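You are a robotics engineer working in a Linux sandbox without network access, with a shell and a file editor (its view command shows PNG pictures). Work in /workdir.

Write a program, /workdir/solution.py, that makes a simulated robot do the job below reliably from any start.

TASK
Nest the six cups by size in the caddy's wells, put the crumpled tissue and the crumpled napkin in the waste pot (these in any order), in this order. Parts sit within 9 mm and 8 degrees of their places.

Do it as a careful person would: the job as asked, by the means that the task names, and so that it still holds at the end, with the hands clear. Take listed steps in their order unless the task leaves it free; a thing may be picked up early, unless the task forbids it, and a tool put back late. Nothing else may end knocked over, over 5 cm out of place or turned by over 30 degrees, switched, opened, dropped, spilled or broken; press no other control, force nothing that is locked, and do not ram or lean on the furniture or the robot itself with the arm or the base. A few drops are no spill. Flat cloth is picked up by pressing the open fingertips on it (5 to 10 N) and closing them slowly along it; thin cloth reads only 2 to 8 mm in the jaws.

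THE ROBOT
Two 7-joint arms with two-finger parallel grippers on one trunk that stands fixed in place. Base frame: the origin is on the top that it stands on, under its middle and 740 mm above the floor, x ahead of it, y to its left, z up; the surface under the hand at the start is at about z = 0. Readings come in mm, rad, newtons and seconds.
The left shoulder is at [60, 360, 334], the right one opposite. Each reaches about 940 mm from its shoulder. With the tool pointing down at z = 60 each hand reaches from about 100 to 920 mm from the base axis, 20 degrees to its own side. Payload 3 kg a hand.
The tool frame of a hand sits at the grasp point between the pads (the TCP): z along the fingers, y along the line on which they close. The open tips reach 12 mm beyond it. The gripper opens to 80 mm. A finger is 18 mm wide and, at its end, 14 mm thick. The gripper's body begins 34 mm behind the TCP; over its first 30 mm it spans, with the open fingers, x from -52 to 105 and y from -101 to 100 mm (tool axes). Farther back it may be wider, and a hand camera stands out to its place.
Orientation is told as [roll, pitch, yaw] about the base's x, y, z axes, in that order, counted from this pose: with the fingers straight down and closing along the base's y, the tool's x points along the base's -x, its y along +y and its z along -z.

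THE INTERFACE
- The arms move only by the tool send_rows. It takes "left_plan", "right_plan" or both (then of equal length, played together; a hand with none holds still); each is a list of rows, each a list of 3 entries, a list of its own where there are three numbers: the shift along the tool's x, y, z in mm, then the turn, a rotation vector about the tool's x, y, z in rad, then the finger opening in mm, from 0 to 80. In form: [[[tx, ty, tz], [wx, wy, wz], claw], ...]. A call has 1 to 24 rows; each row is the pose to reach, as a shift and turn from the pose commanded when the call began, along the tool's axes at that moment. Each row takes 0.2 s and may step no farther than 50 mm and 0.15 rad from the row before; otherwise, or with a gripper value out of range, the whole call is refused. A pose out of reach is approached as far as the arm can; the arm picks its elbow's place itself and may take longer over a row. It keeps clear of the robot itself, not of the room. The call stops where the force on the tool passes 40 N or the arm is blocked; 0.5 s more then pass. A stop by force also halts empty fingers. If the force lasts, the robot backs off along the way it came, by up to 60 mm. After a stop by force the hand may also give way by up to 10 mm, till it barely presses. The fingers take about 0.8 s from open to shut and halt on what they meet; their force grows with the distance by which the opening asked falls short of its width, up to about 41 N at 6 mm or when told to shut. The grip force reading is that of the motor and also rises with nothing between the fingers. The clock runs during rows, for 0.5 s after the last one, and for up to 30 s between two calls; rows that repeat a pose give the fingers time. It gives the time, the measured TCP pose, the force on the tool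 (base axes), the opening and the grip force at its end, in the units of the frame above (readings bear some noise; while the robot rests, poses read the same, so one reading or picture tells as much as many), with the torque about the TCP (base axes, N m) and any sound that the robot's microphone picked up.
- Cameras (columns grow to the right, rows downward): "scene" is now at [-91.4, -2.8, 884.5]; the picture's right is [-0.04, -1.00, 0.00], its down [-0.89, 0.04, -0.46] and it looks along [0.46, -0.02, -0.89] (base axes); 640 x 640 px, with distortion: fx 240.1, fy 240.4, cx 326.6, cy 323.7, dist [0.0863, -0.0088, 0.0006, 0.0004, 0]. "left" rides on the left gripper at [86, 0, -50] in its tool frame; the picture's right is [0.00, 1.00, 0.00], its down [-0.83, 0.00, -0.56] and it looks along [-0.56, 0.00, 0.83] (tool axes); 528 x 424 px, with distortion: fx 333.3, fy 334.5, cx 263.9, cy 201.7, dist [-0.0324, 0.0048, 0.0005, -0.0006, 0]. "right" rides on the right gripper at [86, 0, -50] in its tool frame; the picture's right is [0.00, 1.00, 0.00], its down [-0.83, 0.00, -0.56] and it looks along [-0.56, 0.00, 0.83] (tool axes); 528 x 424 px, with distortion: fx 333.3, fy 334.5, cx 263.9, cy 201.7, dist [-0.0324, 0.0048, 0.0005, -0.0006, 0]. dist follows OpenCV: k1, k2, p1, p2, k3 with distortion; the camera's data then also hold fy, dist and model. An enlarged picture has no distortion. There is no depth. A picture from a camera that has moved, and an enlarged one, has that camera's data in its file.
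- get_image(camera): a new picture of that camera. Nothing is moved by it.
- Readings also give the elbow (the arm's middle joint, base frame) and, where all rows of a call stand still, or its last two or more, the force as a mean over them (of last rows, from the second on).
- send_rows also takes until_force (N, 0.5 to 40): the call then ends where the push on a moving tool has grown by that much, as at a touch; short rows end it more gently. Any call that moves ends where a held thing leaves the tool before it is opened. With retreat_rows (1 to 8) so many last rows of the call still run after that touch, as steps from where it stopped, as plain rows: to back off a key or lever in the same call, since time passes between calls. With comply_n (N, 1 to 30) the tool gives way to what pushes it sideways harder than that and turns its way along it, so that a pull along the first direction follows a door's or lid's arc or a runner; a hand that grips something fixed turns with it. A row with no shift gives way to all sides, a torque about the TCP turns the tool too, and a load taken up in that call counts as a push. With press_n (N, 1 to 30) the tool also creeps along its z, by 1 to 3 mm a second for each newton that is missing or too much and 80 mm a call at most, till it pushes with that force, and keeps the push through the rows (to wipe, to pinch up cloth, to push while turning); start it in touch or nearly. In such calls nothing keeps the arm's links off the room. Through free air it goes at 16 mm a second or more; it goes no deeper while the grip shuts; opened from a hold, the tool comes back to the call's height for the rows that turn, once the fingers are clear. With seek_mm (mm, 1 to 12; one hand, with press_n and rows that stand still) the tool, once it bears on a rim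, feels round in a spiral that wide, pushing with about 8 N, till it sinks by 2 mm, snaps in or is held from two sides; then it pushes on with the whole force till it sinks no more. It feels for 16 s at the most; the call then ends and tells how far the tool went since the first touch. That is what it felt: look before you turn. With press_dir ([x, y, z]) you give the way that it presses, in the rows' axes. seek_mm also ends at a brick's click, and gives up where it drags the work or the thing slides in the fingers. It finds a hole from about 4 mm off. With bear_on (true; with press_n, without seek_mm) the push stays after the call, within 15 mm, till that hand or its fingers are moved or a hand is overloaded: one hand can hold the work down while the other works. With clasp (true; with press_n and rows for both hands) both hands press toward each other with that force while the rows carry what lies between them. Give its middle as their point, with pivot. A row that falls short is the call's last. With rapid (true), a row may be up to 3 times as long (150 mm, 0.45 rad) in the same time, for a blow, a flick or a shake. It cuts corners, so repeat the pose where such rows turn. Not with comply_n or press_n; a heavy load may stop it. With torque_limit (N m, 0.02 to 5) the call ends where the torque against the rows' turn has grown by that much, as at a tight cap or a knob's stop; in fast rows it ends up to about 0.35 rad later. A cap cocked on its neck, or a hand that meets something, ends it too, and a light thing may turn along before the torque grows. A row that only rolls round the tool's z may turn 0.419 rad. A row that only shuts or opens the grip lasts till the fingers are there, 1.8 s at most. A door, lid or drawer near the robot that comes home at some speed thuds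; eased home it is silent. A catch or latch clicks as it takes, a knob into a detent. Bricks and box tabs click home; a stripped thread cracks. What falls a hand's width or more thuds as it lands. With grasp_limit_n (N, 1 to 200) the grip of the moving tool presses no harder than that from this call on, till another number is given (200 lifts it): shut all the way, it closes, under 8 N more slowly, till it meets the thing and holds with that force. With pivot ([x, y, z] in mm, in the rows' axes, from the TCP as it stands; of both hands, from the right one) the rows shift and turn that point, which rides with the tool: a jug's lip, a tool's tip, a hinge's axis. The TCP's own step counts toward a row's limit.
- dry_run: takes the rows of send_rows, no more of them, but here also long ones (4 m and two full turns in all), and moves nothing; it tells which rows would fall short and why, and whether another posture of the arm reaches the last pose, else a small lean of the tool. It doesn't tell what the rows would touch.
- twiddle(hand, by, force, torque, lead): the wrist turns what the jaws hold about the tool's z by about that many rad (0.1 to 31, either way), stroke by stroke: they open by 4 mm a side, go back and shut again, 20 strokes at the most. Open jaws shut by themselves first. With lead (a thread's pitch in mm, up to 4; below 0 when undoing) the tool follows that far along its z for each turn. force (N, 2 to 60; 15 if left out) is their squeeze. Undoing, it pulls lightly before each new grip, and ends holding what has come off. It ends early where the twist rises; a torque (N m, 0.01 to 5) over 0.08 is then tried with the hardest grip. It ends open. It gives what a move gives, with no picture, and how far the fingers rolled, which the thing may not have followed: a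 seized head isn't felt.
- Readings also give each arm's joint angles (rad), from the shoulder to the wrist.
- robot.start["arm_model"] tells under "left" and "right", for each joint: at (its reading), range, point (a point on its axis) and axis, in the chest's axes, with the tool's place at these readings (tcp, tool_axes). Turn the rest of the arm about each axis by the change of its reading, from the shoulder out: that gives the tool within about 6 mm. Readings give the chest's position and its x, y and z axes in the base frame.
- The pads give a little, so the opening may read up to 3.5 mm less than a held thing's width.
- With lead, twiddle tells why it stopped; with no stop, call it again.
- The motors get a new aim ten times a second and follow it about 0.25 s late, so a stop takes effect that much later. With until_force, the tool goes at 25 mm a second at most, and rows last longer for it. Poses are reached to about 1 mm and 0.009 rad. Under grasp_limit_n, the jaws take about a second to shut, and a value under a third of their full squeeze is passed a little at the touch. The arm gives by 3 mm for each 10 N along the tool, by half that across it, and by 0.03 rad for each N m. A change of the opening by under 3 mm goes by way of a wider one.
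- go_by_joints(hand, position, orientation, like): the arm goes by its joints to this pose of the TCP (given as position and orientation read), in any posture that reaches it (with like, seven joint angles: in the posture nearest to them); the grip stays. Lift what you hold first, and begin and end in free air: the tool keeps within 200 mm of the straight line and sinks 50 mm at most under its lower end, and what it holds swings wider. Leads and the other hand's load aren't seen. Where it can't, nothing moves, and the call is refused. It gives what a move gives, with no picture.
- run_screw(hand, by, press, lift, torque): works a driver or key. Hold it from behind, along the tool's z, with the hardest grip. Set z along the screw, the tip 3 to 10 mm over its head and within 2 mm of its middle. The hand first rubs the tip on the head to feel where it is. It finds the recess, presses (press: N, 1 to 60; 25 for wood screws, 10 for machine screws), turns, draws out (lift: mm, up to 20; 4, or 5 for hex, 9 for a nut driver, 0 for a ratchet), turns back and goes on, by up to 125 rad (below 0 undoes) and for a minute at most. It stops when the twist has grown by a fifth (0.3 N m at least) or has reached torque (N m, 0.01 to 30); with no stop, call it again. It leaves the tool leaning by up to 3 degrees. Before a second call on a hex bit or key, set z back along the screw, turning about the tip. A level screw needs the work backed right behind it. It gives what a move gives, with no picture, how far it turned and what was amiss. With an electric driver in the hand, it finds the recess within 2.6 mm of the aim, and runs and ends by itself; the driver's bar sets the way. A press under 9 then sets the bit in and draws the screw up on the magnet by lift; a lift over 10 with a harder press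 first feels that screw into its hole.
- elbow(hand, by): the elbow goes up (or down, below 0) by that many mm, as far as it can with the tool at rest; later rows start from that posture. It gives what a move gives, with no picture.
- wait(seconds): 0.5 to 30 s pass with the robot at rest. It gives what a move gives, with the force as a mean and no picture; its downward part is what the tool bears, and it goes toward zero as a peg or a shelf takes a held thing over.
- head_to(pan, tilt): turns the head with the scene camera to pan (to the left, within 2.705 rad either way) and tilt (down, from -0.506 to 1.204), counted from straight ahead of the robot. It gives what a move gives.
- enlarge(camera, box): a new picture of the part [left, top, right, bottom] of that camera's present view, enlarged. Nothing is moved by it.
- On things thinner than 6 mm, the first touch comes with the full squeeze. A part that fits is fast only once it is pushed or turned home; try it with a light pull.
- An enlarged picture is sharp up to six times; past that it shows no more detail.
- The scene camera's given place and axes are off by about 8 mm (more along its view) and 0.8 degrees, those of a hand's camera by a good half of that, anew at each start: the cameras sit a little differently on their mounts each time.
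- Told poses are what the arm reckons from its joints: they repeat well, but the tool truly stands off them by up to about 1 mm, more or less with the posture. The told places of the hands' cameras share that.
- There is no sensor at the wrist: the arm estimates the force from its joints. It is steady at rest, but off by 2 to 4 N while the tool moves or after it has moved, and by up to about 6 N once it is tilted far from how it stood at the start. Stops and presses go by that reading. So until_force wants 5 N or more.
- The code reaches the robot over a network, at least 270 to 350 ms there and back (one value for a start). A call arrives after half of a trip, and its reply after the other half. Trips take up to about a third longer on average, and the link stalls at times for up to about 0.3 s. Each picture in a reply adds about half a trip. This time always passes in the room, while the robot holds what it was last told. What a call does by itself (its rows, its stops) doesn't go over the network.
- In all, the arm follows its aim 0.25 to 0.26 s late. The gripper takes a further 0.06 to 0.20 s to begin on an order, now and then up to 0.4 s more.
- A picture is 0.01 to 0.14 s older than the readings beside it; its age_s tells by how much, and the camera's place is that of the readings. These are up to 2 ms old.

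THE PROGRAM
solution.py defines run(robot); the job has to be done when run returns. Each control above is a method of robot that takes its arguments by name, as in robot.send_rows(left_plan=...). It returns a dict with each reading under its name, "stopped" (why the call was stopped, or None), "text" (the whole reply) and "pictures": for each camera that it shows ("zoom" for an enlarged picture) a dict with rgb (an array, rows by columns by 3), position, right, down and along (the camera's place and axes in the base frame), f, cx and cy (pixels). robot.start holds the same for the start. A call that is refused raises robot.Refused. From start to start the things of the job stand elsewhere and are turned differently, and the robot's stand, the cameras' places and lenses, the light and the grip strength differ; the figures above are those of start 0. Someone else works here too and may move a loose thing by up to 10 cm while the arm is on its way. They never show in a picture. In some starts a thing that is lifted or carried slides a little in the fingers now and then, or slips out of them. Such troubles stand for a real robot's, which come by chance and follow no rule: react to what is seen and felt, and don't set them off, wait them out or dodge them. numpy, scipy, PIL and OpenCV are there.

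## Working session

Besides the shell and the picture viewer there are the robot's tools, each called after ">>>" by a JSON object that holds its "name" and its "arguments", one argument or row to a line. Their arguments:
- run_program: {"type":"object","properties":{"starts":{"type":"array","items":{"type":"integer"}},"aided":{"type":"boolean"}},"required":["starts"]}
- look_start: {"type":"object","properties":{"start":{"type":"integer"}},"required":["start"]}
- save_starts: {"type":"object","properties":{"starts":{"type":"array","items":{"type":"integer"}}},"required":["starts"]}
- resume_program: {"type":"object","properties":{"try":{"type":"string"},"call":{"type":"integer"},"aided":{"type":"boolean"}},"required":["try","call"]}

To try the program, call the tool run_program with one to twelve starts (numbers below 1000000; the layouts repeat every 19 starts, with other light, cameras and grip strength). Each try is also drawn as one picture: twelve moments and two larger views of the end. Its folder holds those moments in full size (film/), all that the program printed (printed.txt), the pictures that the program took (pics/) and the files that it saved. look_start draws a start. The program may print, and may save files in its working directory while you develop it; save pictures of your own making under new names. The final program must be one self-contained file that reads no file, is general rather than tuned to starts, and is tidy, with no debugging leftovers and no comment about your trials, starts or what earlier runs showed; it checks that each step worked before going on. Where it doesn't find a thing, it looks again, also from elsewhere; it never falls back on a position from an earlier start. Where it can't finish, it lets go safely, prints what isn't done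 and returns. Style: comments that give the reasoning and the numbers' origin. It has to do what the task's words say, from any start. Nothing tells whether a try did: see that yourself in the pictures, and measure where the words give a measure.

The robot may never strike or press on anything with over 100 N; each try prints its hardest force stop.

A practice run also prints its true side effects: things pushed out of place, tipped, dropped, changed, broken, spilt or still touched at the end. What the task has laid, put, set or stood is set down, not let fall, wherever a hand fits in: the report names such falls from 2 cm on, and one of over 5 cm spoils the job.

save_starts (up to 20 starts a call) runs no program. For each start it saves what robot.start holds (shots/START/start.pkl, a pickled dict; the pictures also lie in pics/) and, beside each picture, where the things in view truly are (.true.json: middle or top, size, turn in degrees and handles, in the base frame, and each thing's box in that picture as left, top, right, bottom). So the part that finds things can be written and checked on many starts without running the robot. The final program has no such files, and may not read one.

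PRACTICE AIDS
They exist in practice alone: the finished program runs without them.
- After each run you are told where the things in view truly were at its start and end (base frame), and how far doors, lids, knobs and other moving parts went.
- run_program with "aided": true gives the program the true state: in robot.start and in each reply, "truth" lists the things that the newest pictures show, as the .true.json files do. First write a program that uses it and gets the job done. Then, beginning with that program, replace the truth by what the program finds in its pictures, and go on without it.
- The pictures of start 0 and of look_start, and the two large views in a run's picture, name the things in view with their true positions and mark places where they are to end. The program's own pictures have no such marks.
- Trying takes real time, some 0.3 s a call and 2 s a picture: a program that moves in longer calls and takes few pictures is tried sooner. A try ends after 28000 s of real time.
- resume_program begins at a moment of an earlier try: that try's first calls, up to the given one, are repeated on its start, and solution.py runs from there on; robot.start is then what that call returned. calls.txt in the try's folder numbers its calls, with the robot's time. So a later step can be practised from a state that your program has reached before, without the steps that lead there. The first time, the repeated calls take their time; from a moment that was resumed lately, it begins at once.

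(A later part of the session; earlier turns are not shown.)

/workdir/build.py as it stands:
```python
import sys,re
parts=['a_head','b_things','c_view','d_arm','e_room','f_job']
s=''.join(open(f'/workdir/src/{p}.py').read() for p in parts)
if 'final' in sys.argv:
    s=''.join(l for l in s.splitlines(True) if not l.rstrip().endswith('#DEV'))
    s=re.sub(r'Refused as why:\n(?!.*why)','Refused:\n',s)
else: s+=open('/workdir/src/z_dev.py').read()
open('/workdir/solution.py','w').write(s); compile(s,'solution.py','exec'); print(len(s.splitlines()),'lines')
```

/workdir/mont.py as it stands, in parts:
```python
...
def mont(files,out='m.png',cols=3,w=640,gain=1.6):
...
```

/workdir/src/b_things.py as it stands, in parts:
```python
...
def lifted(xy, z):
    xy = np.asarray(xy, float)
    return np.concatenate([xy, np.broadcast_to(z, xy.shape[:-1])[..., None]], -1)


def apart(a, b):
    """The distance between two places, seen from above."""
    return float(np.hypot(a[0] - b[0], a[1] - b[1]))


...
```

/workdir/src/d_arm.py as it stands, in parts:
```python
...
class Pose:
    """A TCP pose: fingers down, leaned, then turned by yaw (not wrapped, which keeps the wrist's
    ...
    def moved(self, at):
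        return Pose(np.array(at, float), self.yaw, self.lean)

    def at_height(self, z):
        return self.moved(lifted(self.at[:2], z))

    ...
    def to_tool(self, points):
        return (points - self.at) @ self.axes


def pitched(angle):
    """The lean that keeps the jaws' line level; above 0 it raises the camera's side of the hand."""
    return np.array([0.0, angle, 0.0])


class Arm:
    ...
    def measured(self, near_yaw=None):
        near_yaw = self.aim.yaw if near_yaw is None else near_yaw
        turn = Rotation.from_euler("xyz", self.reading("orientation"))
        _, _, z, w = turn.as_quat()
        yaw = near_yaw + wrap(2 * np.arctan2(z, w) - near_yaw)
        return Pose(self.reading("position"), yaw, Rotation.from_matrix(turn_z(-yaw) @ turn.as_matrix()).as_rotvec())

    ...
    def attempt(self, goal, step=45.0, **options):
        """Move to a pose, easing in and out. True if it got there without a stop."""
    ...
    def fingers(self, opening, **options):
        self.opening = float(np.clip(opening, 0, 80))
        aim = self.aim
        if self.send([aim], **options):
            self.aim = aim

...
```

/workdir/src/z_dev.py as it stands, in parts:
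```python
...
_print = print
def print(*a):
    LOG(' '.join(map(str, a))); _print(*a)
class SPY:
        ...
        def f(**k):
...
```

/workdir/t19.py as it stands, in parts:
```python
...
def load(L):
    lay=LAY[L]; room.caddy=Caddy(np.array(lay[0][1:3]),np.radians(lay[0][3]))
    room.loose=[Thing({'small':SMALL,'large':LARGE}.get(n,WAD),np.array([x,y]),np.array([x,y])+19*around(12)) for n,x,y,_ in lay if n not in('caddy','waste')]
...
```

```bash
cd /workdir && cat xb.sh; ls -t x*.py | head -3; cat $(ls -t x*.py | head -1); cat show.py
```

```text
#!/bin/bash
python3 build.py; cat $1 >> solution.py
x8b.py
x8.py
x7b.py

AT=[302,-294]; Z=21; FS=(15,6,30); N=45; SEED=1; STEP=14; NAME='tissue'


def run(robot):
    arm = Arm(robot, "right"); rng = np.random.default_rng(SEED)
    def where():
        for cam in ("right", "scene"):
            t = [o for o in (robot.get_image(camera=cam).get('truth') or []) if NAME in o['name']]
            if t: return np.array(t[0]['centre'])
    home = np.array([470., -330.]); at = np.array(AT)
    out = []
    for i in range(N):
        force = FS[i % len(FS)]
        yaw, lean = (rng.uniform(-0.9, 1.6), rng.choice([0, .3, .6])) if i else (0.26, 0.45)
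        if lean > .5 and i: yaw = rng.uniform(-.6, .9)
        arm.opening = 62.0
        pick = Pose(lifted(at[:2], Z), yaw, pitched(lean))
        if i == 0: arm.attempt(pick.at_height(250))
        pick = pick.moved(lifted(at[:2] + rng.normal(0, 1.5, 2), Z))
        arm.attempt(pick.at_height(60)); arm.attempt(pick, step=20)
        arm.fingers(0.0, grasp_limit_n=force); g0 = arm.gap
        arm.attempt(pick.at_height(40), step=20); gaps = [arm.gap]
        for k, (dx, dy) in enumerate(((60, 60), (-30, -90), (90, 0), (-30, -90), (0, 0))):
            if not arm.holding or arm.gap < 20: break
            arm.attempt(Pose(lifted(home + (dx, dy), 40.), (k % 2) * .7, pitched(.3 * (k % 2))), step=STEP); gaps.append(arm.gap)
        lost = gaps[-1] < 20 or arm.reply['stopped']
        out.append('%s%d/%.0f%s' % ('L' if lost else '', force, g0, '%+.0f' % (gaps[-1] - g0) if not lost and g0 - gaps[-1] > .5 else ''))
        arm.attempt(arm.aim.at_height(Z + 1), step=20); arm.fingers(62.0); arm.attempt(arm.aim.at_height(110))
        at = where()
        if at is None or apart(at, home) > 190: _print('gone', at); break
    _print(' '.join(out))
"""python3 show.py RUN COLS n n n … : pictures by the log's call numbers"""
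import sys,pickle,glob,json,numpy as np,mont
def files(run):
    P=pickle.load(open(run+'/pics.pkl','rb')); F=[f for f in sorted(glob.glob(run+'/pics/*.json'),key=lambda f:int(f.split('/')[-1].split('_')[0])) if '/000_' not in f and 'true' not in f]
    out={}; j=0
    for p in P:
        while j<len(F):
            d=json.load(open(F[j])); j+=1
            if np.allclose(d['position'],p['position'],atol=.2) and abs(d['cx']-p['cx'])<.2: p['file']=F[j-1].replace('.json','.png'); out[p['n']]=p; break
    return out
if __name__=='__main__':
    run=glob.glob('runs/'+sys.argv[1])[0]; P=files(run)
    fs=[P[max(k for k in P if k<=int(n))]['file'] for n in sys.argv[3:]]; print(fs); mont.mont(fs,cols=int(sys.argv[2]),w=528)
```

```bash
cd /workdir && grep -n "left the tool" -B8 -A8 runs/029_start14/log.txt | cut -c1-220 | head -60; for r in 043 044 045; do cat runs/${r}_start203/printed.txt | tail -50 | cut -c1-900; done; python3 show.py 046_start221 2 345 350
```

```text
365- 737.5 #449 plan right paper wad at [ 436. -419.] cost 10.6 pick yaw 1.31 lean 0.00 room 54 place yaw -0.63 lean [0.  0.3] z 57 room 10 refusals 0
366- 745.7 #452 Setback: the paper wad is no longer where it was.
367- 752.2 #456 caddy score scene 1.06
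368- 752.2 #456 survey caddy [ 231. -133.] -36 err (([-0., -0.]), (0.0)) p[ 438 -420]e1
369- 752.2 #457 plan right paper wad at [ 438. -420.] cost 12.6 pick yaw -0.52 lean 0.00 room 54 place yaw -0.63 lean [0.  0.3] z 57 room 10 refusals 0
370- 759.0 #459 seen paper wad [ 436.5 -419.5] err [-0.5  1.5]
371- 759.0 #460 plan right paper wad at [ 436. -420.] cost 10.9 pick yaw 0.79 lean 0.00 room 54 place yaw -0.63 lean [0.  0.3] z 57 room 10 refusals 0
372- 766.4 #463 seen paper wad [ 438.5 -419.5] err [1.5 1.5]
373: 772.5 #466 STOP send_rows stopped in row 1 (right hand): the held thing left the tool; the commanded pose is now the measured one
374: 772.5 #466 short right goal [ 438.6 -419.6   20.9] now [ 438.6 -419.9   20.9]: stopped in row 1 (right hand): the held thing left the tool; the commanded pose is now the measured one
375- 772.5 #466 wad gap 26.3
376- 779.3 #469 caddy score right 0.88
377- 779.3 #470 plan right paper wad at [ 438. -420.] cost 8.8 pick yaw -0.63 lean 0.30 room 129 place yaw -0.63 lean [0.  0.3] z 57 room 10 refusals 0
378- 784.4 #474 pot edge 14 points, [1.56 1.93]
379- 788.3 #476 short right goal [ 289.  -175.3   57. ] now [ 288.5 -175.6   81.2]: stopped in row 4 (right hand): the force on the tool changed by as much as was asked; the commanded pose now lies on the row's line, as 
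380- 788.3 #476 pot gap 25.9 z 81.2 short 24.2
381- 791.3 #478 pot change [185, 132, 115, 97]
382- 794.0 #481 caddy score right 0.95
0 F 15 yaw 0.26 lean 0.5 38.5 [38.5, 38.5, 38.1, 38.1, 38.1, 38.1]  13.1
1 F 6 yaw -0.13 lean 0.6 39.2 [39.2, 39.2, 39.2, 38.8, 38.8, 38.8]  2.7
2 F 30 yaw 0.22 lean 0.6 39.2 [39.2, 39.2, 39.2, 39.2, 39.2, 39.2]  27.7
3 F 15 yaw 0.58 lean 0.6 40.2 [40.2, 40.2, 40.2, 28.7, 0.0] LOST 17.1
4 F 6 yaw -0.56 lean 0.0 38.8 [38.8, 38.8, 38.8, 38.8, 38.8, 38.1]  5.2
5 F 30 yaw -0.24 lean 0.0 34.6 [34.6, 34.6, 33.6, 33.6, 33.6, 33.2]  22.9
6 F 15 yaw 0.84 lean 0.6 39.5 [39.5, 39.5, 39.5, 39.5, 37.4, 37.4]  12.1
7 F 6 yaw 0.85 lean 0.6 41.3 [41.3, 41.3, 41.3, 41.3, 41.3, 41.3]  4.0
8 F 30 yaw 0.66 lean 0.0 32.2 [32.2, 32.2, 32.2, 32.2, 32.2, 32.2]  27.0
9 F 15 yaw 1.39 lean 0.3 38.5 [38.5, 38.5, 38.5, 38.5, 38.5, 38.5]  12.4
10 F 6 yaw -0.74 lean 0.0 36.4 [36.4, 36.4, 36.4, 36.4, 36.4, 25.2] LOST 0.0
11 F 30 yaw 0.66 lean 0.6 31.8 [31.8, 31.8, 31.8, 31.8, 31.8, 31.8]  26.0
12 F 15 yaw 0.98 lean 0.0 40.2 [40.2, 40.2, 40.2, 40.2, 40.2, 40.2]  12.8
13 F 6 yaw -0.31 lean 0.6 29.0 [29.0, 29.0, 29.0, 29.0, 29.0, 29.0]  6.0
14 F 30 yaw 0.68 lean 0.6 31.1 [31.1, 31.1, 30.4, 30.4, 30.4, 30.4]  23.6
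15 F 15 yaw 0.28 lean 0.3 31.5 [31.5, 30.8, 30.8, 30.8, 30.8, 30.8]  12.7
16 F 6 yaw 0.90 lean 0.0 40.9 [40.9, 40.9, 40.9, 40.9, 40.9, 40.9]  4.0
17 F 30 yaw 0.61 lean 0.6 39.2 [39.2, 39.2, 39.2, 39.2, 39.2, 39.2]  26.3
18 F 15 yaw 0.31 lean 0.3 38.8 [38.8, 38.8, 38.8, 38.8, 38.8, 38.8]  13.0
19 F 6 yaw 0.41 lean 0.6 40.2 [40.2, 40.2, 40.2, 40.2, 40.2, 40.2]  5.3
20 F 30 yaw 1.31 lean 0.0 32.5 [32.2, 32.2, 32.2, 32.2, 32.2, 32.2]  26.3
21 F 15 yaw 0.65 lean 0.6 40.2 [40.2, 40.2, 40.2, 40.2, 29.4, 0.0] LOST 14.0
22 F 6 yaw -0.49 lean 0.0 31.8 [31.8, 31.8, 31.8, 31.8, 31.8, 31.8]  4.2
23 F 30 yaw -0.01 lean 0.6 30.8 [30.8, 30.8, 30.8, 30.8, 30.8, 30.8]  28.6
24 F 15 yaw 0.15 lean 0.0 31.5 [31.5, 31.5, 31.5, 31.5, 31.5, 31.5]  12.3
25 F 6 yaw 0.05 lean 0.0 32.5 [32.5, 32.5, 32.5, 32.5, 32.5, 32.5]  5.3
26 F 30 yaw 0.35 lean 0.6 0.0 [0.0] LOST 0.0
27 F 15 yaw 0.89 lean 0.6 31.1 [31.1, 31.1, 19.2] LOST 0.2
28 F 6 yaw -0.72 lean 0.0 31.5 [31.5, 31.5, 31.5, 31.1, 31.1, 31.1]  6.0
29 F 30 yaw -0.04 lean 0.6 31.5 [31.5, 31.5, 31.5, 31.5, 31.5, 31.5]  26.3
30 F 15 yaw 0.24 lean 0.0 31.1 [31.1, 31.1, 31.1, 31.1, 31.1, 31.1]  13.7
31 F 6 yaw 0.92 lean 0.3 40.9 [40.9, 40.9, 40.9, 40.9, 40.9, 40.9]  5.6
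32 F 30 yaw -0.63 lean 0.3 31.1 [31.1, 31.1, 28.3, 28.0, 28.0, 27.6]  25.3
33 F 15 yaw 0.27 lean 0.6 31.5 [31.5, 31.5, 31.5, 28.7, 28.7, 28.7]  12.1
34 F 6 yaw 1.08 lean 0.0 40.6 [40.6, 40.6, 40.6, 40.6, 40.6, 40.6]  4.8
35 F 30 yaw 0.15 lean 0.6 39.5 [39.5, 39.5, 39.5, 39.5, 39.5, 39.5]  28.5
15/39 6/40 30/39 15/40 6/39 30/40 15/40 6/39 30/35-4 15/40 6/39 30/39 15/41-2 6/41 30/32 15/34-2 6/40 30/39-1 15/40 6/41 30/32 15/39 6/35 30/35 15/40 6/40 30/38 15/41 6/40-1 30/39-1 15/40 6/41 30/40 15/41 6/34 30/35 15/33 6/35 30/33 15/40 6/40-1 30/38 15/33 6/39 30/32 15/34 6/41 30/33 15/34-1 6/35 30/33 15/40 6/40 30/38 L15/41 L6/0 30/39 15/40 6/39 L30/0
15/38 6/39 30/40 15/41 6/40 30/38 L15/40 6/40 30/40 L15/31 6/39 30/40 15/33 6/33 30/36 15/40 6/40 30/30 15/34-1 6/35 L30/40 15/38 L6/38 30/31 L15/36 6/39 30/40 15/32-1 6/39 30/38 15/33 6/40 30/31 15/31 6/40 30/40 15/40 6/40 30/40-1 15/38 6/38 L30/38 15/32 L6/38 30/38
['runs/046_start221/pics/392_right.png', 'runs/046_start221/pics/397_right.png']
```

View /workdir/m.png

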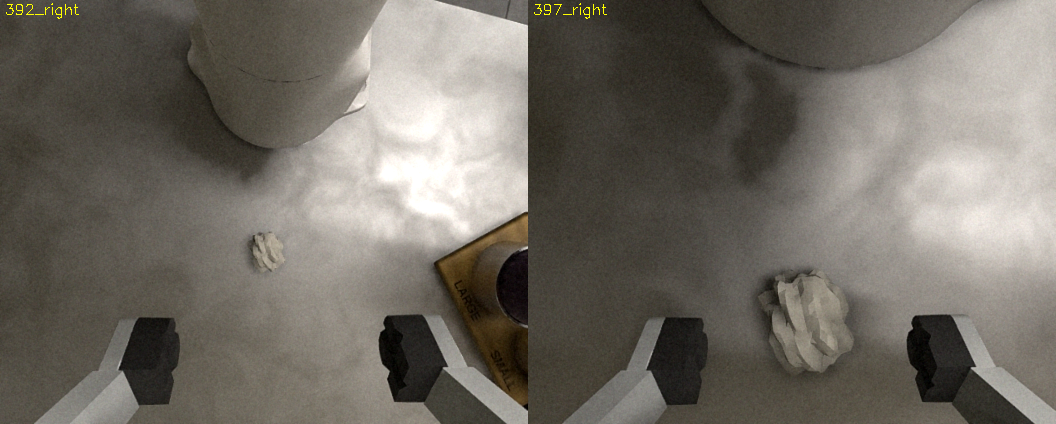

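```bash
cd /workdir && cat > x9.py <<'EOF'

def run(robot):
    import pickle
    st = pickle.load(open('/workdir/shots/12/start.pkl', 'rb')) if 0 else None
    arm = Arm(robot, "right"); arm.opening = 0.0
    def where(tag):
        r = robot.get_image(camera="right")
        t = [o for o in (r.get('truth') or []) if 'tissue' in o['name']]
        if t:
            p = arm.measured(); c = np.array(t[0]['centre'])
            _print(tag, '%.1f' % r['time_s'], 'gap %.1f' % arm.gap, 'tool', p.to_tool(c).round(1), 'yaw %.0f' % (t[0]['yaw'] - np.degrees(p.yaw)), 'tilt', t[0].get('tilt'), arm.reply['stopped'] or '')
        else: _print(tag, 'none')
        return t
    _print(where('grip'))
    arm.attempt(arm.aim.at_height(45), step=20); where('lift')
    for i in range(6):
        arm.reply = robot.wait(seconds=4); where('still')
    home = arm.aim
    for i in range(24):
        if arm.gap < 15: break
        arm.attempt(home.moved(home.at + ((170, -20, 0) if i % 2 == 0 else (40, 0, 0))), step=35); where('move')
EOF
./xb.sh x9.py
```

```text
1477 lines
```

>>> {"name": "resume_program", "arguments": {
  "try": "046_start221",
  "call": 353,
  "aided": true
}}

```text
start 221: the program crashed; ended at 614 s after 1 calls; force stops 0; side effects: wad is still touched; picture: runs/047_start221/film.png
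truly, at the start (base frame, mm): cup caddy middle [260.0, -37.0, 35.0], turned 42.0 degrees; small used cup middle [182.0, -237.0, 34.0], turned 68.0 degrees; small used cup middle [600.0, 14.0, 34.0], turned 149.0 degrees; small used cup middle [478.0, 11.0, 34.0], turned -113.0 degrees; large used cup middle [195.0, 250.0, 78.0], turned 151.0 degrees; large used cup middle [346.0, 178.0, 78.0], turned -163.0 degrees; large used cup middle [363.0, -316.0, 78.0], turned 149.0 degrees; crumpled tissue middle [232.0, -329.0, 14.0], turned -153.0 degrees; waste pot top [319.0, 17.0, 14.0], turned 42.0 degrees; crumpled napkin middle [426.0, 335.0, 12.0], turned -103.0 degrees
truly, at the end (base frame, mm): cup caddy middle [259.0, -37.0, 35.0], turned 42.0 degrees; small used cup middle [260.0, -38.0, 69.0], turned 58.0 degrees; small used cup middle [260.0, -38.0, 57.0], turned 142.0 degrees; small used cup middle [260.0, -38.0, 48.0], turned -128.0 degrees; large used cup middle [201.0, -91.0, 121.0], turned -179.0 degrees; large used cup middle [201.0, -90.0, 92.0], turned 141.0 degrees; large used cup middle [201.0, -90.0, 104.0], turned -165.0 degrees; crumpled tissue middle [241.0, -327.0, 14.0], turned 179.0 degrees; waste pot top [319.0, 17.0, 14.0], turned 42.0 degrees; crumpled napkin middle [326.0, 25.0, 26.0], turned -128.0 degrees
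Traceback (most recent call last):
  File "solution.py", line 1491, in run
    _print(where('grip'))
           ~~~~~^^^^^^^^
  File "solution.py", line 1488, in where
    _print(tag, '%.1f' % r['time_s'], 'gap %.1f' % arm.gap, 'tool', p.to_tool(c).round(1), 'yaw %.0f' % (t[0]['yaw'] - np.degrees(p.yaw)), 'tilt', t[0].get('tilt'), arm.reply['stopped'] or '')
                         ~^^^^^^^^^^
KeyError: 'time_s'
```

```bash
cd /workdir && sed -i "s/r\['time_s'\]/arm.reply['time_s']/" x9.py && ./xb.sh x9.py
```

```text
1477 lines
```

>>> {"name": "resume_program", "arguments": {
  "try": "046_start221",
  "call": 353,
  "aided": true
}}

```text
start 221: the program ran to its end; ended at 712 s after 63 calls; force stops 0; side effects: wad is still touched; picture: runs/048_start221/film.png
truly, at the start (base frame, mm): cup caddy middle [260.0, -37.0, 35.0], turned 42.0 degrees; small used cup middle [182.0, -237.0, 34.0], turned 68.0 degrees; small used cup middle [600.0, 14.0, 34.0], turned 149.0 degrees; small used cup middle [478.0, 11.0, 34.0], turned -113.0 degrees; large used cup middle [195.0, 250.0, 78.0], turned 151.0 degrees; large used cup middle [346.0, 178.0, 78.0], turned -163.0 degrees; large used cup middle [363.0, -316.0, 78.0], turned 149.0 degrees; crumpled tissue middle [232.0, -329.0, 14.0], turned -153.0 degrees; waste pot top [319.0, 17.0, 14.0], turned 42.0 degrees; crumpled napkin middle [426.0, 335.0, 12.0], turned -103.0 degrees
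truly, at the end (base frame, mm): cup caddy middle [259.0, -37.0, 35.0], turned 42.0 degrees; small used cup middle [260.0, -38.0, 69.0], turned 58.0 degrees; small used cup middle [260.0, -38.0, 48.0], turned -128.0 degrees; large used cup middle [201.0, -91.0, 121.0], turned -179.0 degrees; large used cup middle [201.0, -90.0, 92.0], turned 141.0 degrees; large used cup middle [201.0, -90.0, 104.0], turned -165.0 degrees; crumpled tissue middle [281.0, -327.0, 41.0], turned 179.0 degrees; waste pot top [319.0, 17.0, 14.0], turned 42.0 degrees; crumpled napkin middle [326.0, 25.0, 26.0], turned -128.0 degrees
grip 613.3 gap 31.7 tool [-9.9 -0.7 -2.8] yaw 164 tilt 0 
[{'name': 'crumpled tissue', 'centre': [241.0, -327.0, 14.0], 'size': [41.0, 35.0, 27.0], 'yaw': 179.0, 'tilt': 0, 'foot_top_z': [0.0, 28.0]}]
lift 615.4 gap 31.7 tool [-9.9 -1.1 -3.1] yaw 164 tilt 0 
still 620.8 gap 31.7 tool [-10.4  -1.1  -2.4] yaw 164 tilt 0 
still 626.3 gap 31.7 tool [-10.4  -1.1  -2.4] yaw 164 tilt 0 
still 631.6 gap 31.7 tool [-10.4  -1.2  -2.4] yaw 164 tilt 0 
still 637.1 gap 31.7 tool [-10.4  -1.2  -2.4] yaw 164 tilt 0 
still 642.5 gap 31.7 tool [-10.4  -1.1  -2.4] yaw 164 tilt 0 
still 647.9 gap 31.7 tool [-10.4  -1.2  -2.4] yaw 164 tilt 0 
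move 650.8 gap 31.7 tool [-9.9 -0.6 -3. ] yaw 164 tilt 0 
move 653.4 gap 31.7 tool [-10.3  -1.1  -3.1] yaw 164 tilt 0 
move 656.0 gap 31.7 tool [-10.   -0.4  -2.9] yaw 164 tilt 0 
move 658.7 gap 31.7 tool [-9.4 -0.2 -2.3] yaw 164 tilt 0 
move 661.3 gap 31.7 tool [-9.8 -1.  -2.7] yaw 164 tilt 0 
move 663.9 gap 31.7 tool [-10.2  -0.5  -2.3] yaw 164 tilt 0 
move 666.6 gap 31.7 tool [-10.1  -0.2  -3.1] yaw 164 tilt 0 
move 669.2 gap 31.7 tool [-10.1  -1.2  -3.4] yaw 164 tilt 0 
move 671.9 gap 31.7 tool [-9.5 -0.5 -2.8] yaw 164 tilt 0 
move 674.5 gap 31.7 tool [-9.8 -0.5 -3.3] yaw 164 tilt 1 
move 677.1 gap 31.7 tool [-10.   -0.9  -3.3] yaw 164 tilt 0 
move 679.7 gap 31.7 tool [-9.9 -0.6 -2.9] yaw 164 tilt 0 
move 682.4 gap 31.7 tool [-10.1   0.1  -2.8] yaw 164 tilt 0 
move 685.0 gap 31.7 tool [-10.1  -0.8  -2.4] yaw 164 tilt 0 
move 687.6 gap 31.7 tool [-10.5  -1.   -3.3] yaw 163 tilt 0 
move 690.2 gap 31.7 tool [-11.1  -0.8  -3.1] yaw 164 tilt 0 
move 692.9 gap 31.7 tool [-9.6 -0.9 -2.7] yaw 164 tilt 0 
move 695.5 gap 31.7 tool [-10.   -0.6  -2.5] yaw 164 tilt 0 
move 698.3 gap 31.7 tool [-9.9 -0.9 -3.1] yaw 164 tilt 0 
move 700.9 gap 31.7 tool [-10.5  -1.2  -2.2] yaw 164 tilt 0 
move 703.5 gap 31.7 tool [-9.4 -0.2 -2.7] yaw 164 tilt 0 
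move 706.1 gap 31.7 tool [-10.5  -1.1  -2.6] yaw 164 tilt 0 
move 708.7 gap 31.7 tool [-9.7 -0.4 -2.9] yaw 164 tilt 0 
move 711.3 gap 31.7 tool [-9.6 -0.7 -2.7] yaw 164 tilt 1
```

```bash
cd /workdir && cat > x10.py <<'EOF'

N=60; SEED=1; NAME='tissue'; HAND_='right'; AT=(232,-329); Z=17

def run(robot):
    arm = Arm(robot, HAND_); rng = np.random.default_rng(SEED); sd = -arm.side
    def where():
        for cam in (HAND_, "scene"):
            t = [o for o in (robot.get_image(camera=cam).get('truth') or []) if NAME in o['name']]
            if t: return t[0]
    def off():
        t = where(); p = arm.measured()
        if t is None: return 'none'
        o = p.to_tool(np.array(t['centre']))
        return '[%3.0f %3.0f y%4.0f t%3.0f g%4.1f]' % (o[0], o[2], (t['yaw'] - np.degrees(p.yaw) + 90) % 180 - 90, t['tilt'], arm.gap)
    home = np.array([480., -330. * sd]); at = np.array(AT, float); wyaw = 27
    for i in range(N):
        twice = i % 2
        yaw, lean = (sd * rng.uniform(-0.9, 1.3), rng.choice([0, 0, .3, .45, .6, -.3])) if i else (0.26, 0.6)
        if lean > .4 and i: yaw = sd * rng.uniform(-.6, .9)
        arm.opening = 62.0
        pick = Pose(lifted(at[:2] + rng.normal(0, 1.5, 2), Z), yaw, pitched(lean))
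        if i == 0: arm.attempt(pick.at_height(250))
        arm.attempt(pick.at_height(60)); arm.attempt(pick, step=20)
        line = '%2d lean %5.2f rel %4.0f' % (i, lean, (wyaw - np.degrees(yaw) + 90) % 180 - 90)
        arm.fingers(0.0, grasp_limit_n=15); line += ' ' + off()
        if twice:
            arm.fingers(62.0); at = np.array(where()['centre'])
            pick = pick.moved(lifted(at[:2] + rng.normal(0, 1.5, 2), Z)); arm.attempt(pick, step=20)
            arm.fingers(0.0, grasp_limit_n=15); line += ' ' + off()
        else: line += ' ' * 28
        arm.attempt(pick.at_height(38), step=20)
        for k, (dx, dy) in enumerate(((60, 60), (-30, -90), (0, 0))):
            if not arm.holding or arm.gap < 20: break
            arm.attempt(Pose(lifted(home + (dx, sd * dy), 38.), sd * (k % 2) * .7, pitched(.3 * (k % 2) if k < 2 else min(lean, .3))), step=35 if k < 2 else 20)
        lost = arm.gap < 20 or arm.reply['stopped']
        line += ' ' + ('LOST %d' % k if lost else off())
        arm.attempt(arm.aim.at_height(Z + 1), step=20); arm.fingers(62.0); arm.attempt(arm.aim.at_height(110))
        t = where(); _print(line)
        if t is None or apart(t['centre'], home) > 190: _print('gone', t); break
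        at, wyaw = np.array(t['centre']), t['yaw']
EOF
./xb.sh x10.py; sed -n '340,346p' runs/046_start221/calls.txt
```

```text
1477 lines
340 594.0 s go_by_joints
341 594.4 s enlarge
342 594.9 s enlarge
343 597.5 s dry_run
344 601.2 s send_rows
345 601.5 s get_image
346 602.5 s dry_run
```

>>> {"name": "resume_program", "arguments": {
  "try": "046_start221",
  "call": 344,
  "aided": true
}}

```text
start 221: the program ran to its end; ended at 618 s after 10 calls; force stops 0; side effects: none; picture: runs/049_start221/film.png
truly, at the start (base frame, mm): cup caddy middle [260.0, -37.0, 35.0], turned 42.0 degrees; small used cup middle [182.0, -237.0, 34.0], turned 68.0 degrees; small used cup middle [600.0, 14.0, 34.0], turned 149.0 degrees; small used cup middle [478.0, 11.0, 34.0], turned -113.0 degrees; large used cup middle [195.0, 250.0, 78.0], turned 151.0 degrees; large used cup middle [346.0, 178.0, 78.0], turned -163.0 degrees; large used cup middle [363.0, -316.0, 78.0], turned 149.0 degrees; crumpled tissue middle [232.0, -329.0, 14.0], turned -153.0 degrees; waste pot top [319.0, 17.0, 14.0], turned 42.0 degrees; crumpled napkin middle [426.0, 335.0, 12.0], turned -103.0 degrees
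truly, at the end (base frame, mm): cup caddy middle [259.0, -37.0, 35.0], turned 42.0 degrees; small used cup middle [260.0, -38.0, 69.0], turned 58.0 degrees; small used cup middle [260.0, -38.0, 57.0], turned 142.0 degrees; small used cup middle [260.0, -38.0, 48.0], turned -128.0 degrees; large used cup middle [201.0, -91.0, 121.0], turned -179.0 degrees; large used cup middle [201.0, -90.0, 92.0], turned 141.0 degrees; large used cup middle [201.0, -90.0, 104.0], turned -165.0 degrees; crumpled tissue middle [288.0, -321.0, 14.0], turned -45.0 degrees; waste pot top [319.0, 17.0, 14.0], turned 42.0 degrees; crumpled napkin middle [326.0, 25.0, 26.0], turned -128.0 degrees
 0 lean  0.60 rel   12 [-48 -29 y -60 t  0 g 0.0]                             LOST 0
gone {'name': 'crumpled tissue', 'centre': [288.0, -321.0, 14.0], 'size': [41.0, 35.0, 27.0], 'yaw': -45.0, 'tilt': 0, 'foot_top_z': [0.0, 28.0]}
```

```bash
cd /workdir && sed -i "s/apart(t\['centre'\], home) > 190/apart(t['centre'], home) > 250 or abs(t['centre'][1]) < 170/; s/if lean > .4 and i: yaw = sd \* rng.uniform(-.6, .9)/if lean > .4 and i: yaw = sd * rng.uniform(-.6, .9)\n        if at[0] < 340: yaw, lean = .26, .45/" x10.py && ./xb.sh x10.py
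```

```text
1477 lines
```

>>> {"name": "resume_program", "arguments": {
  "try": "046_start221",
  "call": 344,
  "aided": true
}}

```text
start 221: the program ran to its end; ended at 2309 s after 926 calls; force stops 2, the hardest at 58 N; side effects: none; picture: runs/050_start221/film.png
truly, at the start (base frame, mm): cup caddy middle [260.0, -37.0, 35.0], turned 42.0 degrees; small used cup middle [182.0, -237.0, 34.0], turned 68.0 degrees; small used cup middle [600.0, 14.0, 34.0], turned 149.0 degrees; small used cup middle [478.0, 11.0, 34.0], turned -113.0 degrees; large used cup middle [195.0, 250.0, 78.0], turned 151.0 degrees; large used cup middle [346.0, 178.0, 78.0], turned -163.0 degrees; large used cup middle [363.0, -316.0, 78.0], turned 149.0 degrees; crumpled tissue middle [232.0, -329.0, 14.0], turned -153.0 degrees; waste pot top [319.0, 17.0, 14.0], turned 42.0 degrees; crumpled napkin middle [426.0, 335.0, 12.0], turned -103.0 degrees
truly, at the end (base frame, mm): cup caddy middle [259.0, -37.0, 35.0], turned 42.0 degrees; small used cup middle [260.0, -38.0, 69.0], turned 58.0 degrees; small used cup middle [260.0, -38.0, 48.0], turned -128.0 degrees; large used cup middle [201.0, -91.0, 121.0], turned -179.0 degrees; large used cup middle [201.0, -90.0, 92.0], turned 141.0 degrees; large used cup middle [201.0, -90.0, 104.0], turned -165.0 degrees; crumpled tissue middle [494.0, -332.0, 11.0], turned -175.0 degrees; waste pot top [319.0, 17.0, 14.0], turned 42.0 degrees; crumpled napkin middle [326.0, 25.0, 26.0], turned -128.0 degrees
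-2   2 y  -1 t  0 g33.3] [ -2   3 y  -1 t 17 g33.3]
36 lean  0.60 rel   -9 [ -1   3 y  -9 t  0 g32.6]                             [ -1   3 y  -9 t 17 g32.6]
37 lean -0.30 rel  -52 [  3   2 y -52 t  0 g39.0] [ -0   3 y -52 t  0 g39.0] [  0   3 y -52 t  0 g39.0]
38 lean  0.30 rel   54 [ -0   3 y  54 t  0 g40.0]                             [  0   4 y  54 t  1 g40.0]
39 lean  0.00 rel   29 [ -0   3 y  28 t  0 g40.3] [ -0   3 y  28 t  0 g40.3] [  0   4 y  28 t  0 g40.3]
40 lean  0.60 rel   30 [-11  -4 y   7 t  0 g32.3]                             [-10  -3 y   8 t 17 g32.3]
41 lean  0.00 rel   32 [  0   3 y  31 t  0 g40.6] [ -3   3 y  30 t  0 g40.6] [ -2   3 y  30 t  0 g40.6]
42 lean  0.45 rel   14 [-16  -5 y -25 t 12 g29.4]                             LOST 2
43 lean  0.45 rel   69 [ -3   4 y  69 t160 g40.0] [ -2   5 y  69 t160 g40.0] [ -3   5 y  68 t153 g40.0]
44 lean  0.00 rel  -64 [ -1   5 y -64 t160 g39.4]                             [ -0   5 y -64 t160 g39.4]
45 lean  0.45 rel   69 [ -3   5 y  69 t162 g40.0] [ -2   6 y  69 t162 g40.0] [ -1   6 y  82 t153 g38.4]
46 lean  0.00 rel  -80 [  1   5 y -80 t161 g39.7]                             [  2   6 y -82 t162 g39.7]
47 lean  0.60 rel   86 [ -4   4 y  85 t161 g38.4] [ -2   4 y  85 t161 g38.4] [ -2   4 y  83 t145 g38.4]
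48 lean  0.00 rel   52 [ -2   5 y  52 t161 g39.4]                             LOST 2
49 lean  0.00 rel  -20 [  1   6 y -20 t161 g38.4] [  0   6 y -20 t160 g37.8] [ -0   5 y -20 t159 g37.8]
50 lean  0.00 rel   -2 [  1   6 y   3 t160 g31.7]                             [  0   6 y   3 t160 g31.7]
51 lean  0.45 rel  -15 [-16  -1 y  21 t162 g30.1] [ -2   5 y  21 t157 g32.3] [ -2   5 y  20 t155 g32.3]
52 lean  0.45 rel   55 [ -4   4 y  53 t160 g39.7]                             [ -4   3 y  53 t154 g39.7]
53 lean  0.00 rel   53 [ -0   6 y  52 t161 g39.7] [ -0   6 y  48 t161 g39.0] LOST 2
54 lean  0.30 rel   41 [  0   6 y  36 t162 g35.8]                             [  2  12 y   8 t170 g32.0]
55 lean  0.60 rel   31 [ -5   3 y  24 t160 g32.6] [ -4   3 y  25 t162 g33.0] [ -3   3 y  25 t154 g33.0]
56 lean  0.30 rel  -38 [  2   6 y -36 t161 g40.3]                             [  2   6 y -36 t161 g40.3]
57 lean -0.30 rel    1 [  4   5 y   2 t160 g31.7] [ -2   6 y   7 t162 g31.7] [ -2   7 y   8 t162 g31.7]
58 lean  0.30 rel  -42 [ -3   6 y -42 t161 g40.3]                             [ -3   5 y -42 t161 g40.3]
59 lean  0.45 rel  -22 [ -2   5 y -20 t161 g38.4] [-13   0 y   3 t157 g32.3] [-13  -0 y   4 t157 g32.3]
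```

```bash
cd /workdir && head -36 runs/050_start221/printed.txt
```

```text
 0 lean  0.45 rel   12 [  3   4 y -14 t  5 g32.6]                             [  2   7 y  -6 t 23 g31.4]
 1 lean  0.60 rel    1 [ -1   2 y   1 t  0 g33.6] [ -1   3 y  -0 t  0 g33.3] [ -1   2 y  -1 t 17 g33.3]
 2 lean -0.30 rel   48 [  1   3 y  48 t  0 g40.3]                             [  0   4 y  48 t  0 g40.3]
 3 lean  0.30 rel   58 [ -1   3 y  58 t  0 g40.0] [ -0   3 y  58 t  0 g40.0] [ -1   3 y  58 t  0 g40.0]
 4 lean  0.60 rel   70 [ -1   3 y  70 t  0 g39.7]                             [ -2   2 y  70 t 17 g39.7]
 5 lean  0.00 rel   58 [ -5   3 y  59 t  0 g40.0] [ -0   2 y  59 t  0 g40.0] [ -1   3 y  60 t  0 g40.0]
 6 lean -0.30 rel  -89 [ -0   3 y -87 t  0 g39.0]                             [  4   3 y -85 t  6 g38.4]
 7 lean  0.30 rel   67 [  2   4 y  67 t  1 g39.7] [ -0   3 y  67 t  0 g39.7] [ -1   3 y  67 t  0 g39.7]
 8 lean  0.60 rel  -84 [ -0   3 y -85 t  0 g39.0]                             [  2  -0 y -77 t 27 g38.7]
 9 lean  0.60 rel   63 [ -2   2 y  63 t  0 g39.7] [ -2   2 y  63 t  0 g39.7] [ -2   2 y  65 t 17 g39.7]
10 lean  0.00 rel   10 [ -8   3 y -18 t  2 g32.6]                             [ -8   3 y -18 t  1 g32.6]
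11 lean  0.45 rel   -0 [  1   3 y  -2 t  1 g33.0] [  0   3 y  -2 t  0 g33.0] [ -0   3 y  -2 t  8 g33.0]
12 lean  0.60 rel    8 [  2   5 y  -7 t  0 g32.3]                             [  2   6 y  -7 t 17 g32.3]
13 lean  0.30 rel  -46 [ -1   2 y -46 t  0 g37.8] [  1   3 y -45 t  0 g37.8] LOST 2
14 lean -0.30 rel    5 [  5   1 y   0 t  0 g32.6]                             [  5   2 y  -0 t  1 g32.6]
15 lean  0.60 rel  -16 [ -0   4 y -15 t  0 g33.3] [ -2   2 y -14 t  0 g33.3] [ -3   2 y -11 t 18 g32.6]
16 lean  0.30 rel  -71 [ -2   3 y -71 t  0 g39.4]                             [ -1   3 y -71 t  0 g39.4]
17 lean -0.30 rel   64 [  2   3 y  65 t  0 g39.7] [  1   4 y  65 t  1 g39.7] [  1   4 y  65 t  1 g39.7]
18 lean  0.00 rel   69 [  1   3 y  69 t  0 g39.7]                             [  0   3 y  69 t  0 g39.7]
19 lean  0.45 rel  -79 [ -3   2 y -79 t  0 g38.7] [ -4   1 y -79 t  0 g39.0] [ -4   1 y -79 t  8 g39.0]
20 lean  0.30 rel  -75 [ -4   2 y -75 t  0 g39.0]                             [ -4   3 y -75 t  1 g39.0]
21 lean -0.30 rel  -78 [  1   3 y -79 t  1 g38.7] [  3   2 y -80 t  0 g38.7] [  3   3 y -80 t  0 g38.7]
22 lean -0.30 rel  -53 [ -2   4 y -52 t  0 g39.0]                             [ -2   4 y -51 t  1 g39.0]
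23 lean  0.00 rel  -32 [  1   3 y -32 t  0 g35.2] [  2   4 y -30 t  0 g34.9] [  1   3 y -30 t  1 g34.9]
24 lean  0.00 rel  -26 [ -1   3 y -26 t  0 g34.6]                             [ -1   6 y   3 t 36 g31.7]
25 lean  0.00 rel  -11 [  1   2 y -12 t  0 g32.6] [ -2   3 y -11 t  1 g32.6] [ -3   3 y -11 t  1 g32.6]
26 lean  0.45 rel   15 [ -4   2 y  10 t  0 g35.8]                             [ -4   2 y  10 t  9 g35.8]
27 lean  0.60 rel   -6 [ -2   2 y  -5 t  1 g32.6] [ -1   4 y  -5 t  0 g32.6] [ -1   4 y  -6 t 17 g32.6]
28 lean  0.00 rel  -30 [ -2   2 y -29 t  0 g34.9]                             [ -2   3 y  -3 t 24 g32.0]
29 lean  0.45 rel  -18 [  0   3 y -17 t  0 g33.6] [ -1   2 y -16 t  1 g33.3] [  2   5 y -17 t 29 g31.4]
30 lean  0.00 rel   -5 [ -1   3 y  -6 t  0 g32.6]                             [ -2   5 y  -9 t  8 g31.7]
31 lean  0.00 rel   24 [  3   3 y  24 t  0 g39.7] [ -0   3 y  23 t  0 g39.4] [ -0   3 y  23 t  0 g39.4]
32 lean -0.30 rel   25 [ 14  -2 y  -7 t  0 g31.4]                             [ 13  -1 y  -7 t  0 g31.0]
33 lean -0.30 rel   -5 [  1   2 y  -5 t  0 g32.6] [  0   3 y  -4 t  1 g32.6] [  1   3 y  -5 t  1 g32.6]
34 lean -0.30 rel   -3 [  2   2 y  -3 t  0 g32.6]                             [  2   3 y  -3 t  0 g32.6]
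35 lean  0.60 rel   -1 [ -1   3 y  -1 t  0 g33.3] [ -2   2 y  -1 t  0 g33.3] [ -2   3 y  -1 t 17 g33.3]
```

```bash
cd /workdir && cat > x11.py <<'EOF'

N=36; SEED=2; NAME='tissue'; HAND_='right'; AT=(232,-329); Z=17

def run(robot):
    arm = Arm(robot, HAND_); rng = np.random.default_rng(SEED); sd = -arm.side
    def where():
        for cam in (HAND_, "scene"):
            t = [o for o in (robot.get_image(camera=cam).get('truth') or []) if NAME in o['name']]
            if t: return t[0]
    def off():
        t = where(); p = arm.measured()
        if t is None: return 'none'
        o = p.to_tool(np.array(t['centre']))
        return '[%3.0f %3.0f y%4.0f t%3.0f g%4.1f]' % (o[0], o[2], (t['yaw'] - np.degrees(p.yaw) + 90) % 180 - 90, t['tilt'], arm.gap)
    home = np.array([480., -330. * sd]); at = np.array(AT, float)
    for i in range(N):
        yaw, lean = sd * rng.uniform(-0.9, 1.3), 0.0
        if at[0] < 340: yaw, lean = .26, .45
        arm.opening = 62.0
        pick = Pose(lifted(at[:2], Z), yaw, pitched(lean))
        if i == 0: arm.attempt(pick.at_height(250))
        arm.attempt(pick.at_height(60)); arm.attempt(pick, step=20)
        mode = ('shift', 'yaw', 'lean', 'still')[i % 4]
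        arm.fingers(0.0, grasp_limit_n=15); line = '%2d %5s %s' % (i, mode, off())
        arm.attempt(pick.at_height(38), step=20); t0 = arm.reply['time_s']
        base = arm.aim if i else Pose(lifted(home, 38.), yaw, pitched(lean))
        for k in range(8):
            if not arm.holding or arm.gap < 20: break
            s = (k + 1) % 2
            goal = {'shift': base.moved(lifted(home + (80 * s, -120 * s), 38.)), 'yaw': Pose(base.at, base.yaw + s * (.7 if yaw < .2 else -.7), base.lean), 'lean': Pose(base.at, base.yaw, pitched(.4 * s)), 'still': base}[mode]
            g = arm.gap
            if mode == 'still': arm.reply = robot.wait(seconds=2)
            else: arm.attempt(goal, step=35)
            if abs(arm.gap - g) > .2: line += ' k%d t%.0f g%.1f' % (k, arm.reply['time_s'] - t0, arm.gap)
        lost = arm.gap < 20 or arm.reply['stopped']
        line += ' ' + ('LOST' if lost else off())
        arm.attempt(arm.aim.at_height(Z + 1), step=20, until_force=7); arm.fingers(62.0); arm.attempt(arm.aim.at_height(110))
        t = where(); _print(line)
        if t is None or apart(t['centre'], home) > 250 or abs(t['centre'][1]) < 170: _print('gone', t); break
        at = np.array(t['centre'])
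EOF
./xb.sh x11.py
```

```text
1477 lines
```

>>> {"name": "resume_program", "arguments": {
  "try": "046_start221",
  "call": 344,
  "aided": true
}}

```text
start 221: the program ran to its end; ended at 1822 s after 631 calls; force stops 0; side effects: none; picture: runs/051_start221/film.png
truly, at the start (base frame, mm): cup caddy middle [260.0, -37.0, 35.0], turned 42.0 degrees; small used cup middle [182.0, -237.0, 34.0], turned 68.0 degrees; small used cup middle [600.0, 14.0, 34.0], turned 149.0 degrees; small used cup middle [478.0, 11.0, 34.0], turned -113.0 degrees; large used cup middle [195.0, 250.0, 78.0], turned 151.0 degrees; large used cup middle [346.0, 178.0, 78.0], turned -163.0 degrees; large used cup middle [363.0, -316.0, 78.0], turned 149.0 degrees; crumpled tissue middle [232.0, -329.0, 14.0], turned -153.0 degrees; waste pot top [319.0, 17.0, 14.0], turned 42.0 degrees; crumpled napkin middle [426.0, 335.0, 12.0], turned -103.0 degrees
truly, at the end (base frame, mm): cup caddy middle [259.0, -37.0, 35.0], turned 42.0 degrees; small used cup middle [260.0, -38.0, 69.0], turned 58.0 degrees; small used cup middle [260.0, -38.0, 48.0], turned -128.0 degrees; large used cup middle [201.0, -91.0, 121.0], turned -179.0 degrees; large used cup middle [201.0, -90.0, 92.0], turned 141.0 degrees; large used cup middle [201.0, -90.0, 104.0], turned -165.0 degrees; crumpled tissue middle [481.0, -328.0, 14.0], turned 130.0 degrees; waste pot top [319.0, 17.0, 14.0], turned 42.0 degrees; crumpled napkin middle [326.0, 25.0, 26.0], turned -128.0 degrees
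 0 shift [-28 -11 y  66 t  0 g 0.0] LOST
 1   yaw [ -1   3 y  66 t  0 g39.7] [ -1   3 y  66 t  0 g39.4]
 2  lean [ -1   3 y  66 t  0 g39.4] [ -2   3 y  67 t 19 g39.4]
 3 still [ -1   3 y  65 t  1 g39.4] [ -0   3 y  65 t  1 g39.4]
 4 shift [ -1   3 y  66 t  0 g39.4] [ -1   3 y  66 t  1 g39.4]
 5   yaw [ -0   3 y  41 t  0 g40.6] [  0   3 y  41 t  0 g40.6]
 6  lean [ -0   3 y -71 t  0 g39.4] [  0   4 y -71 t  0 g39.4]
 7 still [ -1   3 y -54 t  0 g39.0] [ -1   3 y -54 t  0 g39.0]
 8 shift [  0   3 y -82 t  0 g38.7] k5 t14 g38.4 [ -1   4 y -81 t 13 g38.4]
 9   yaw [ -0   3 y  51 t  0 g40.3] [  0   3 y  51 t  1 g40.3]
10  lean [ -0   2 y  63 t  0 g39.7] [  0   3 y  63 t  0 g39.7]
11 still [ -0   3 y -65 t  0 g39.7] [ -0   3 y -65 t  0 g39.7]
12 shift [  0   3 y  79 t  0 g39.7] [  0   3 y  79 t  0 g39.7]
13   yaw [  0   3 y  49 t  0 g40.3] [ -0   4 y  50 t  0 g40.3]
14  lean [  0   3 y  80 t  0 g39.7] k1 t4 g40.0 k2 t6 g39.7 k3 t8 g40.0 [  0   3 y  81 t  1 g40.0]
15 still [  0   3 y  55 t  0 g40.3] [  0   3 y  55 t  0 g40.3]
16 shift [ -7   4 y  -7 t  0 g32.3] [ -7   3 y  -7 t  1 g32.3]
17   yaw [  0   3 y  29 t  0 g40.3] k0 t3 g37.1 k7 t22 g36.8 [ -1   6 y -42 t  3 g36.8]
18  lean [ -0   3 y  -6 t  0 g32.6] k3 t9 g31.4 [  2   8 y -11 t 17 g31.4]
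19 still [ 39   3 y  40 t  0 g 0.0] LOST
20 shift [  0   3 y  20 t  0 g39.0] k7 t18 g38.7 [  0   3 y  19 t  0 g38.7]
21   yaw [  0   3 y  -2 t  0 g33.0] [  1   3 y  -2 t  0 g33.0]
22  lean [  1   3 y -48 t  0 g38.4] [ -0   3 y -48 t  1 g38.4]
23 still [  1   3 y -32 t  0 g35.2] [  0   3 y -32 t  1 g35.2]
24 shift [ -0   3 y  25 t  0 g39.7] k7 t18 g32.6 [  2   6 y -10 t  3 g32.6]
25   yaw [  0   3 y -86 t  1 g38.7] [ -0   3 y -86 t  1 g38.7]
26  lean [ -0   3 y -29 t  0 g34.9] [ -1   3 y -28 t  0 g34.9]
27 still [  0   3 y -57 t  0 g39.4] [  0   3 y -56 t  0 g39.4]
28 shift [  1   3 y  17 t  0 g38.4] k2 t7 g34.9 k5 t15 g30.7 [ -0   8 y -11 t 33 g30.7]
29   yaw [ -0   3 y -15 t  0 g33.0] [ -1   3 y -14 t  1 g33.0]
30  lean [  0   3 y -26 t  0 g34.6] [  0   3 y -26 t  0 g34.6]
31 still [ -1   3 y  68 t  0 g39.7] [  0   4 y  68 t  0 g39.7]
32 shift [ -0   3 y -86 t  0 g39.0] [ -0   3 y -86 t  0 g39.0]
33   yaw [  0   3 y  73 t  0 g40.0] [ -0   4 y  74 t  0 g40.0]
34  lean [  1   4 y -81 t  1 g38.7] [  0   4 y -81 t  1 g38.7]
35 still [  0   3 y -50 t  0 g38.4] [ -0   3 y -50 t  0 g38.4]
```

```bash
cd /workdir && ls runs/050_start221/pics | head -20; ls runs/050_start221/pics | wc -l; f=$(ls runs/050_start221/pics/*right.json | sed -n 30p); cat $f | cut -c1-700; ls runs/050_start221/pics/*true* | head -3; cat mont.py
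```

```text
1001_right.json
1001_right.png
1005_right.json
1005_right.png
1010_right.json
1010_right.png
1015_right.json
1015_right.png
1019_right.json
1019_right.png
1021_right.json
1021_right.png
1024_right.json
1024_right.png
1029_right.json
1029_right.png
1033_right.json
1033_right.png
1037_right.json
1037_right.png
472
{"position": [442.7, -369.3, 99.5], "right": [-0.7407, 0.6718, -0.0008], "down": [0.6646, 0.733, 0.1452], "along": [0.0981, 0.107, -0.9894], "f": 333.3, "cx": 263.9, "cy": 201.7, "fy": 334.5, "dist": [-0.0324, 0.0048, 0.0005, -0.0006, 0], "model": "radial", "age_s": 0.082}
import sys,cv2,numpy as np
def mont(files,out='m.png',cols=3,w=640,gain=1.6):
    ims=[]
    for f in files:
        im=cv2.imread(f) if isinstance(f,str) else f
        s=w/im.shape[1]; im=cv2.resize(im,None,fx=s,fy=s,interpolation=cv2.INTER_CUBIC)
        im=np.clip(im*float(gain),0,255).astype(np.uint8)
        if isinstance(f,str): cv2.putText(im,f.split('/')[-1][:-4],(4,14),0,.5,(0,255,255),1)
        ims.append(im)
    rows=[]
    for i in range(0,len(ims),cols):
        r=ims[i:i+cols]; h=max(x.shape[0] for x in r)
        R=np.zeros((h,w*cols,3),np.uint8)
        for j,x in enumerate(r): R[:x.shape[0],j*w:j*w+x.shape[1]]=x[:,:w]
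        rows.append(R)
    cv2.imwrite(out,np.vstack(rows))
if __name__=='__main__':
    mont(sys.argv[3:],cols=int(sys.argv[1]),w=int(sys.argv[2]))ls: cannot access 'runs/050_start221/pics/*true*': No such file or directory
```

```bash
cd /workdir && cat > t36.py <<'EOF'
import glob,json,mont
F=sorted(glob.glob('runs/050_start221/pics/*right.png'),key=lambda f:int(f.split('/')[-1].split('_')[0]))
L=open('runs/050_start221/printed.txt').read().splitlines()
F=[f for f in F if '/000_' not in f]
print(len(F))
# pictures per trial: off, (where, off), (off if not lost), where
idx={};k=0
for i,l in enumerate(L):
    idx[i]=k; k+=1+2*(i%2)+(0 if 'LOST' in l else 1)+1
print(k)
mont.mont([F[idx[i]] for i in (1,40,42,10,32,33,25,4,2)],cols=3,w=440,gain=1.5)
EOF
python3 t36.py
```

```text
236
236
```

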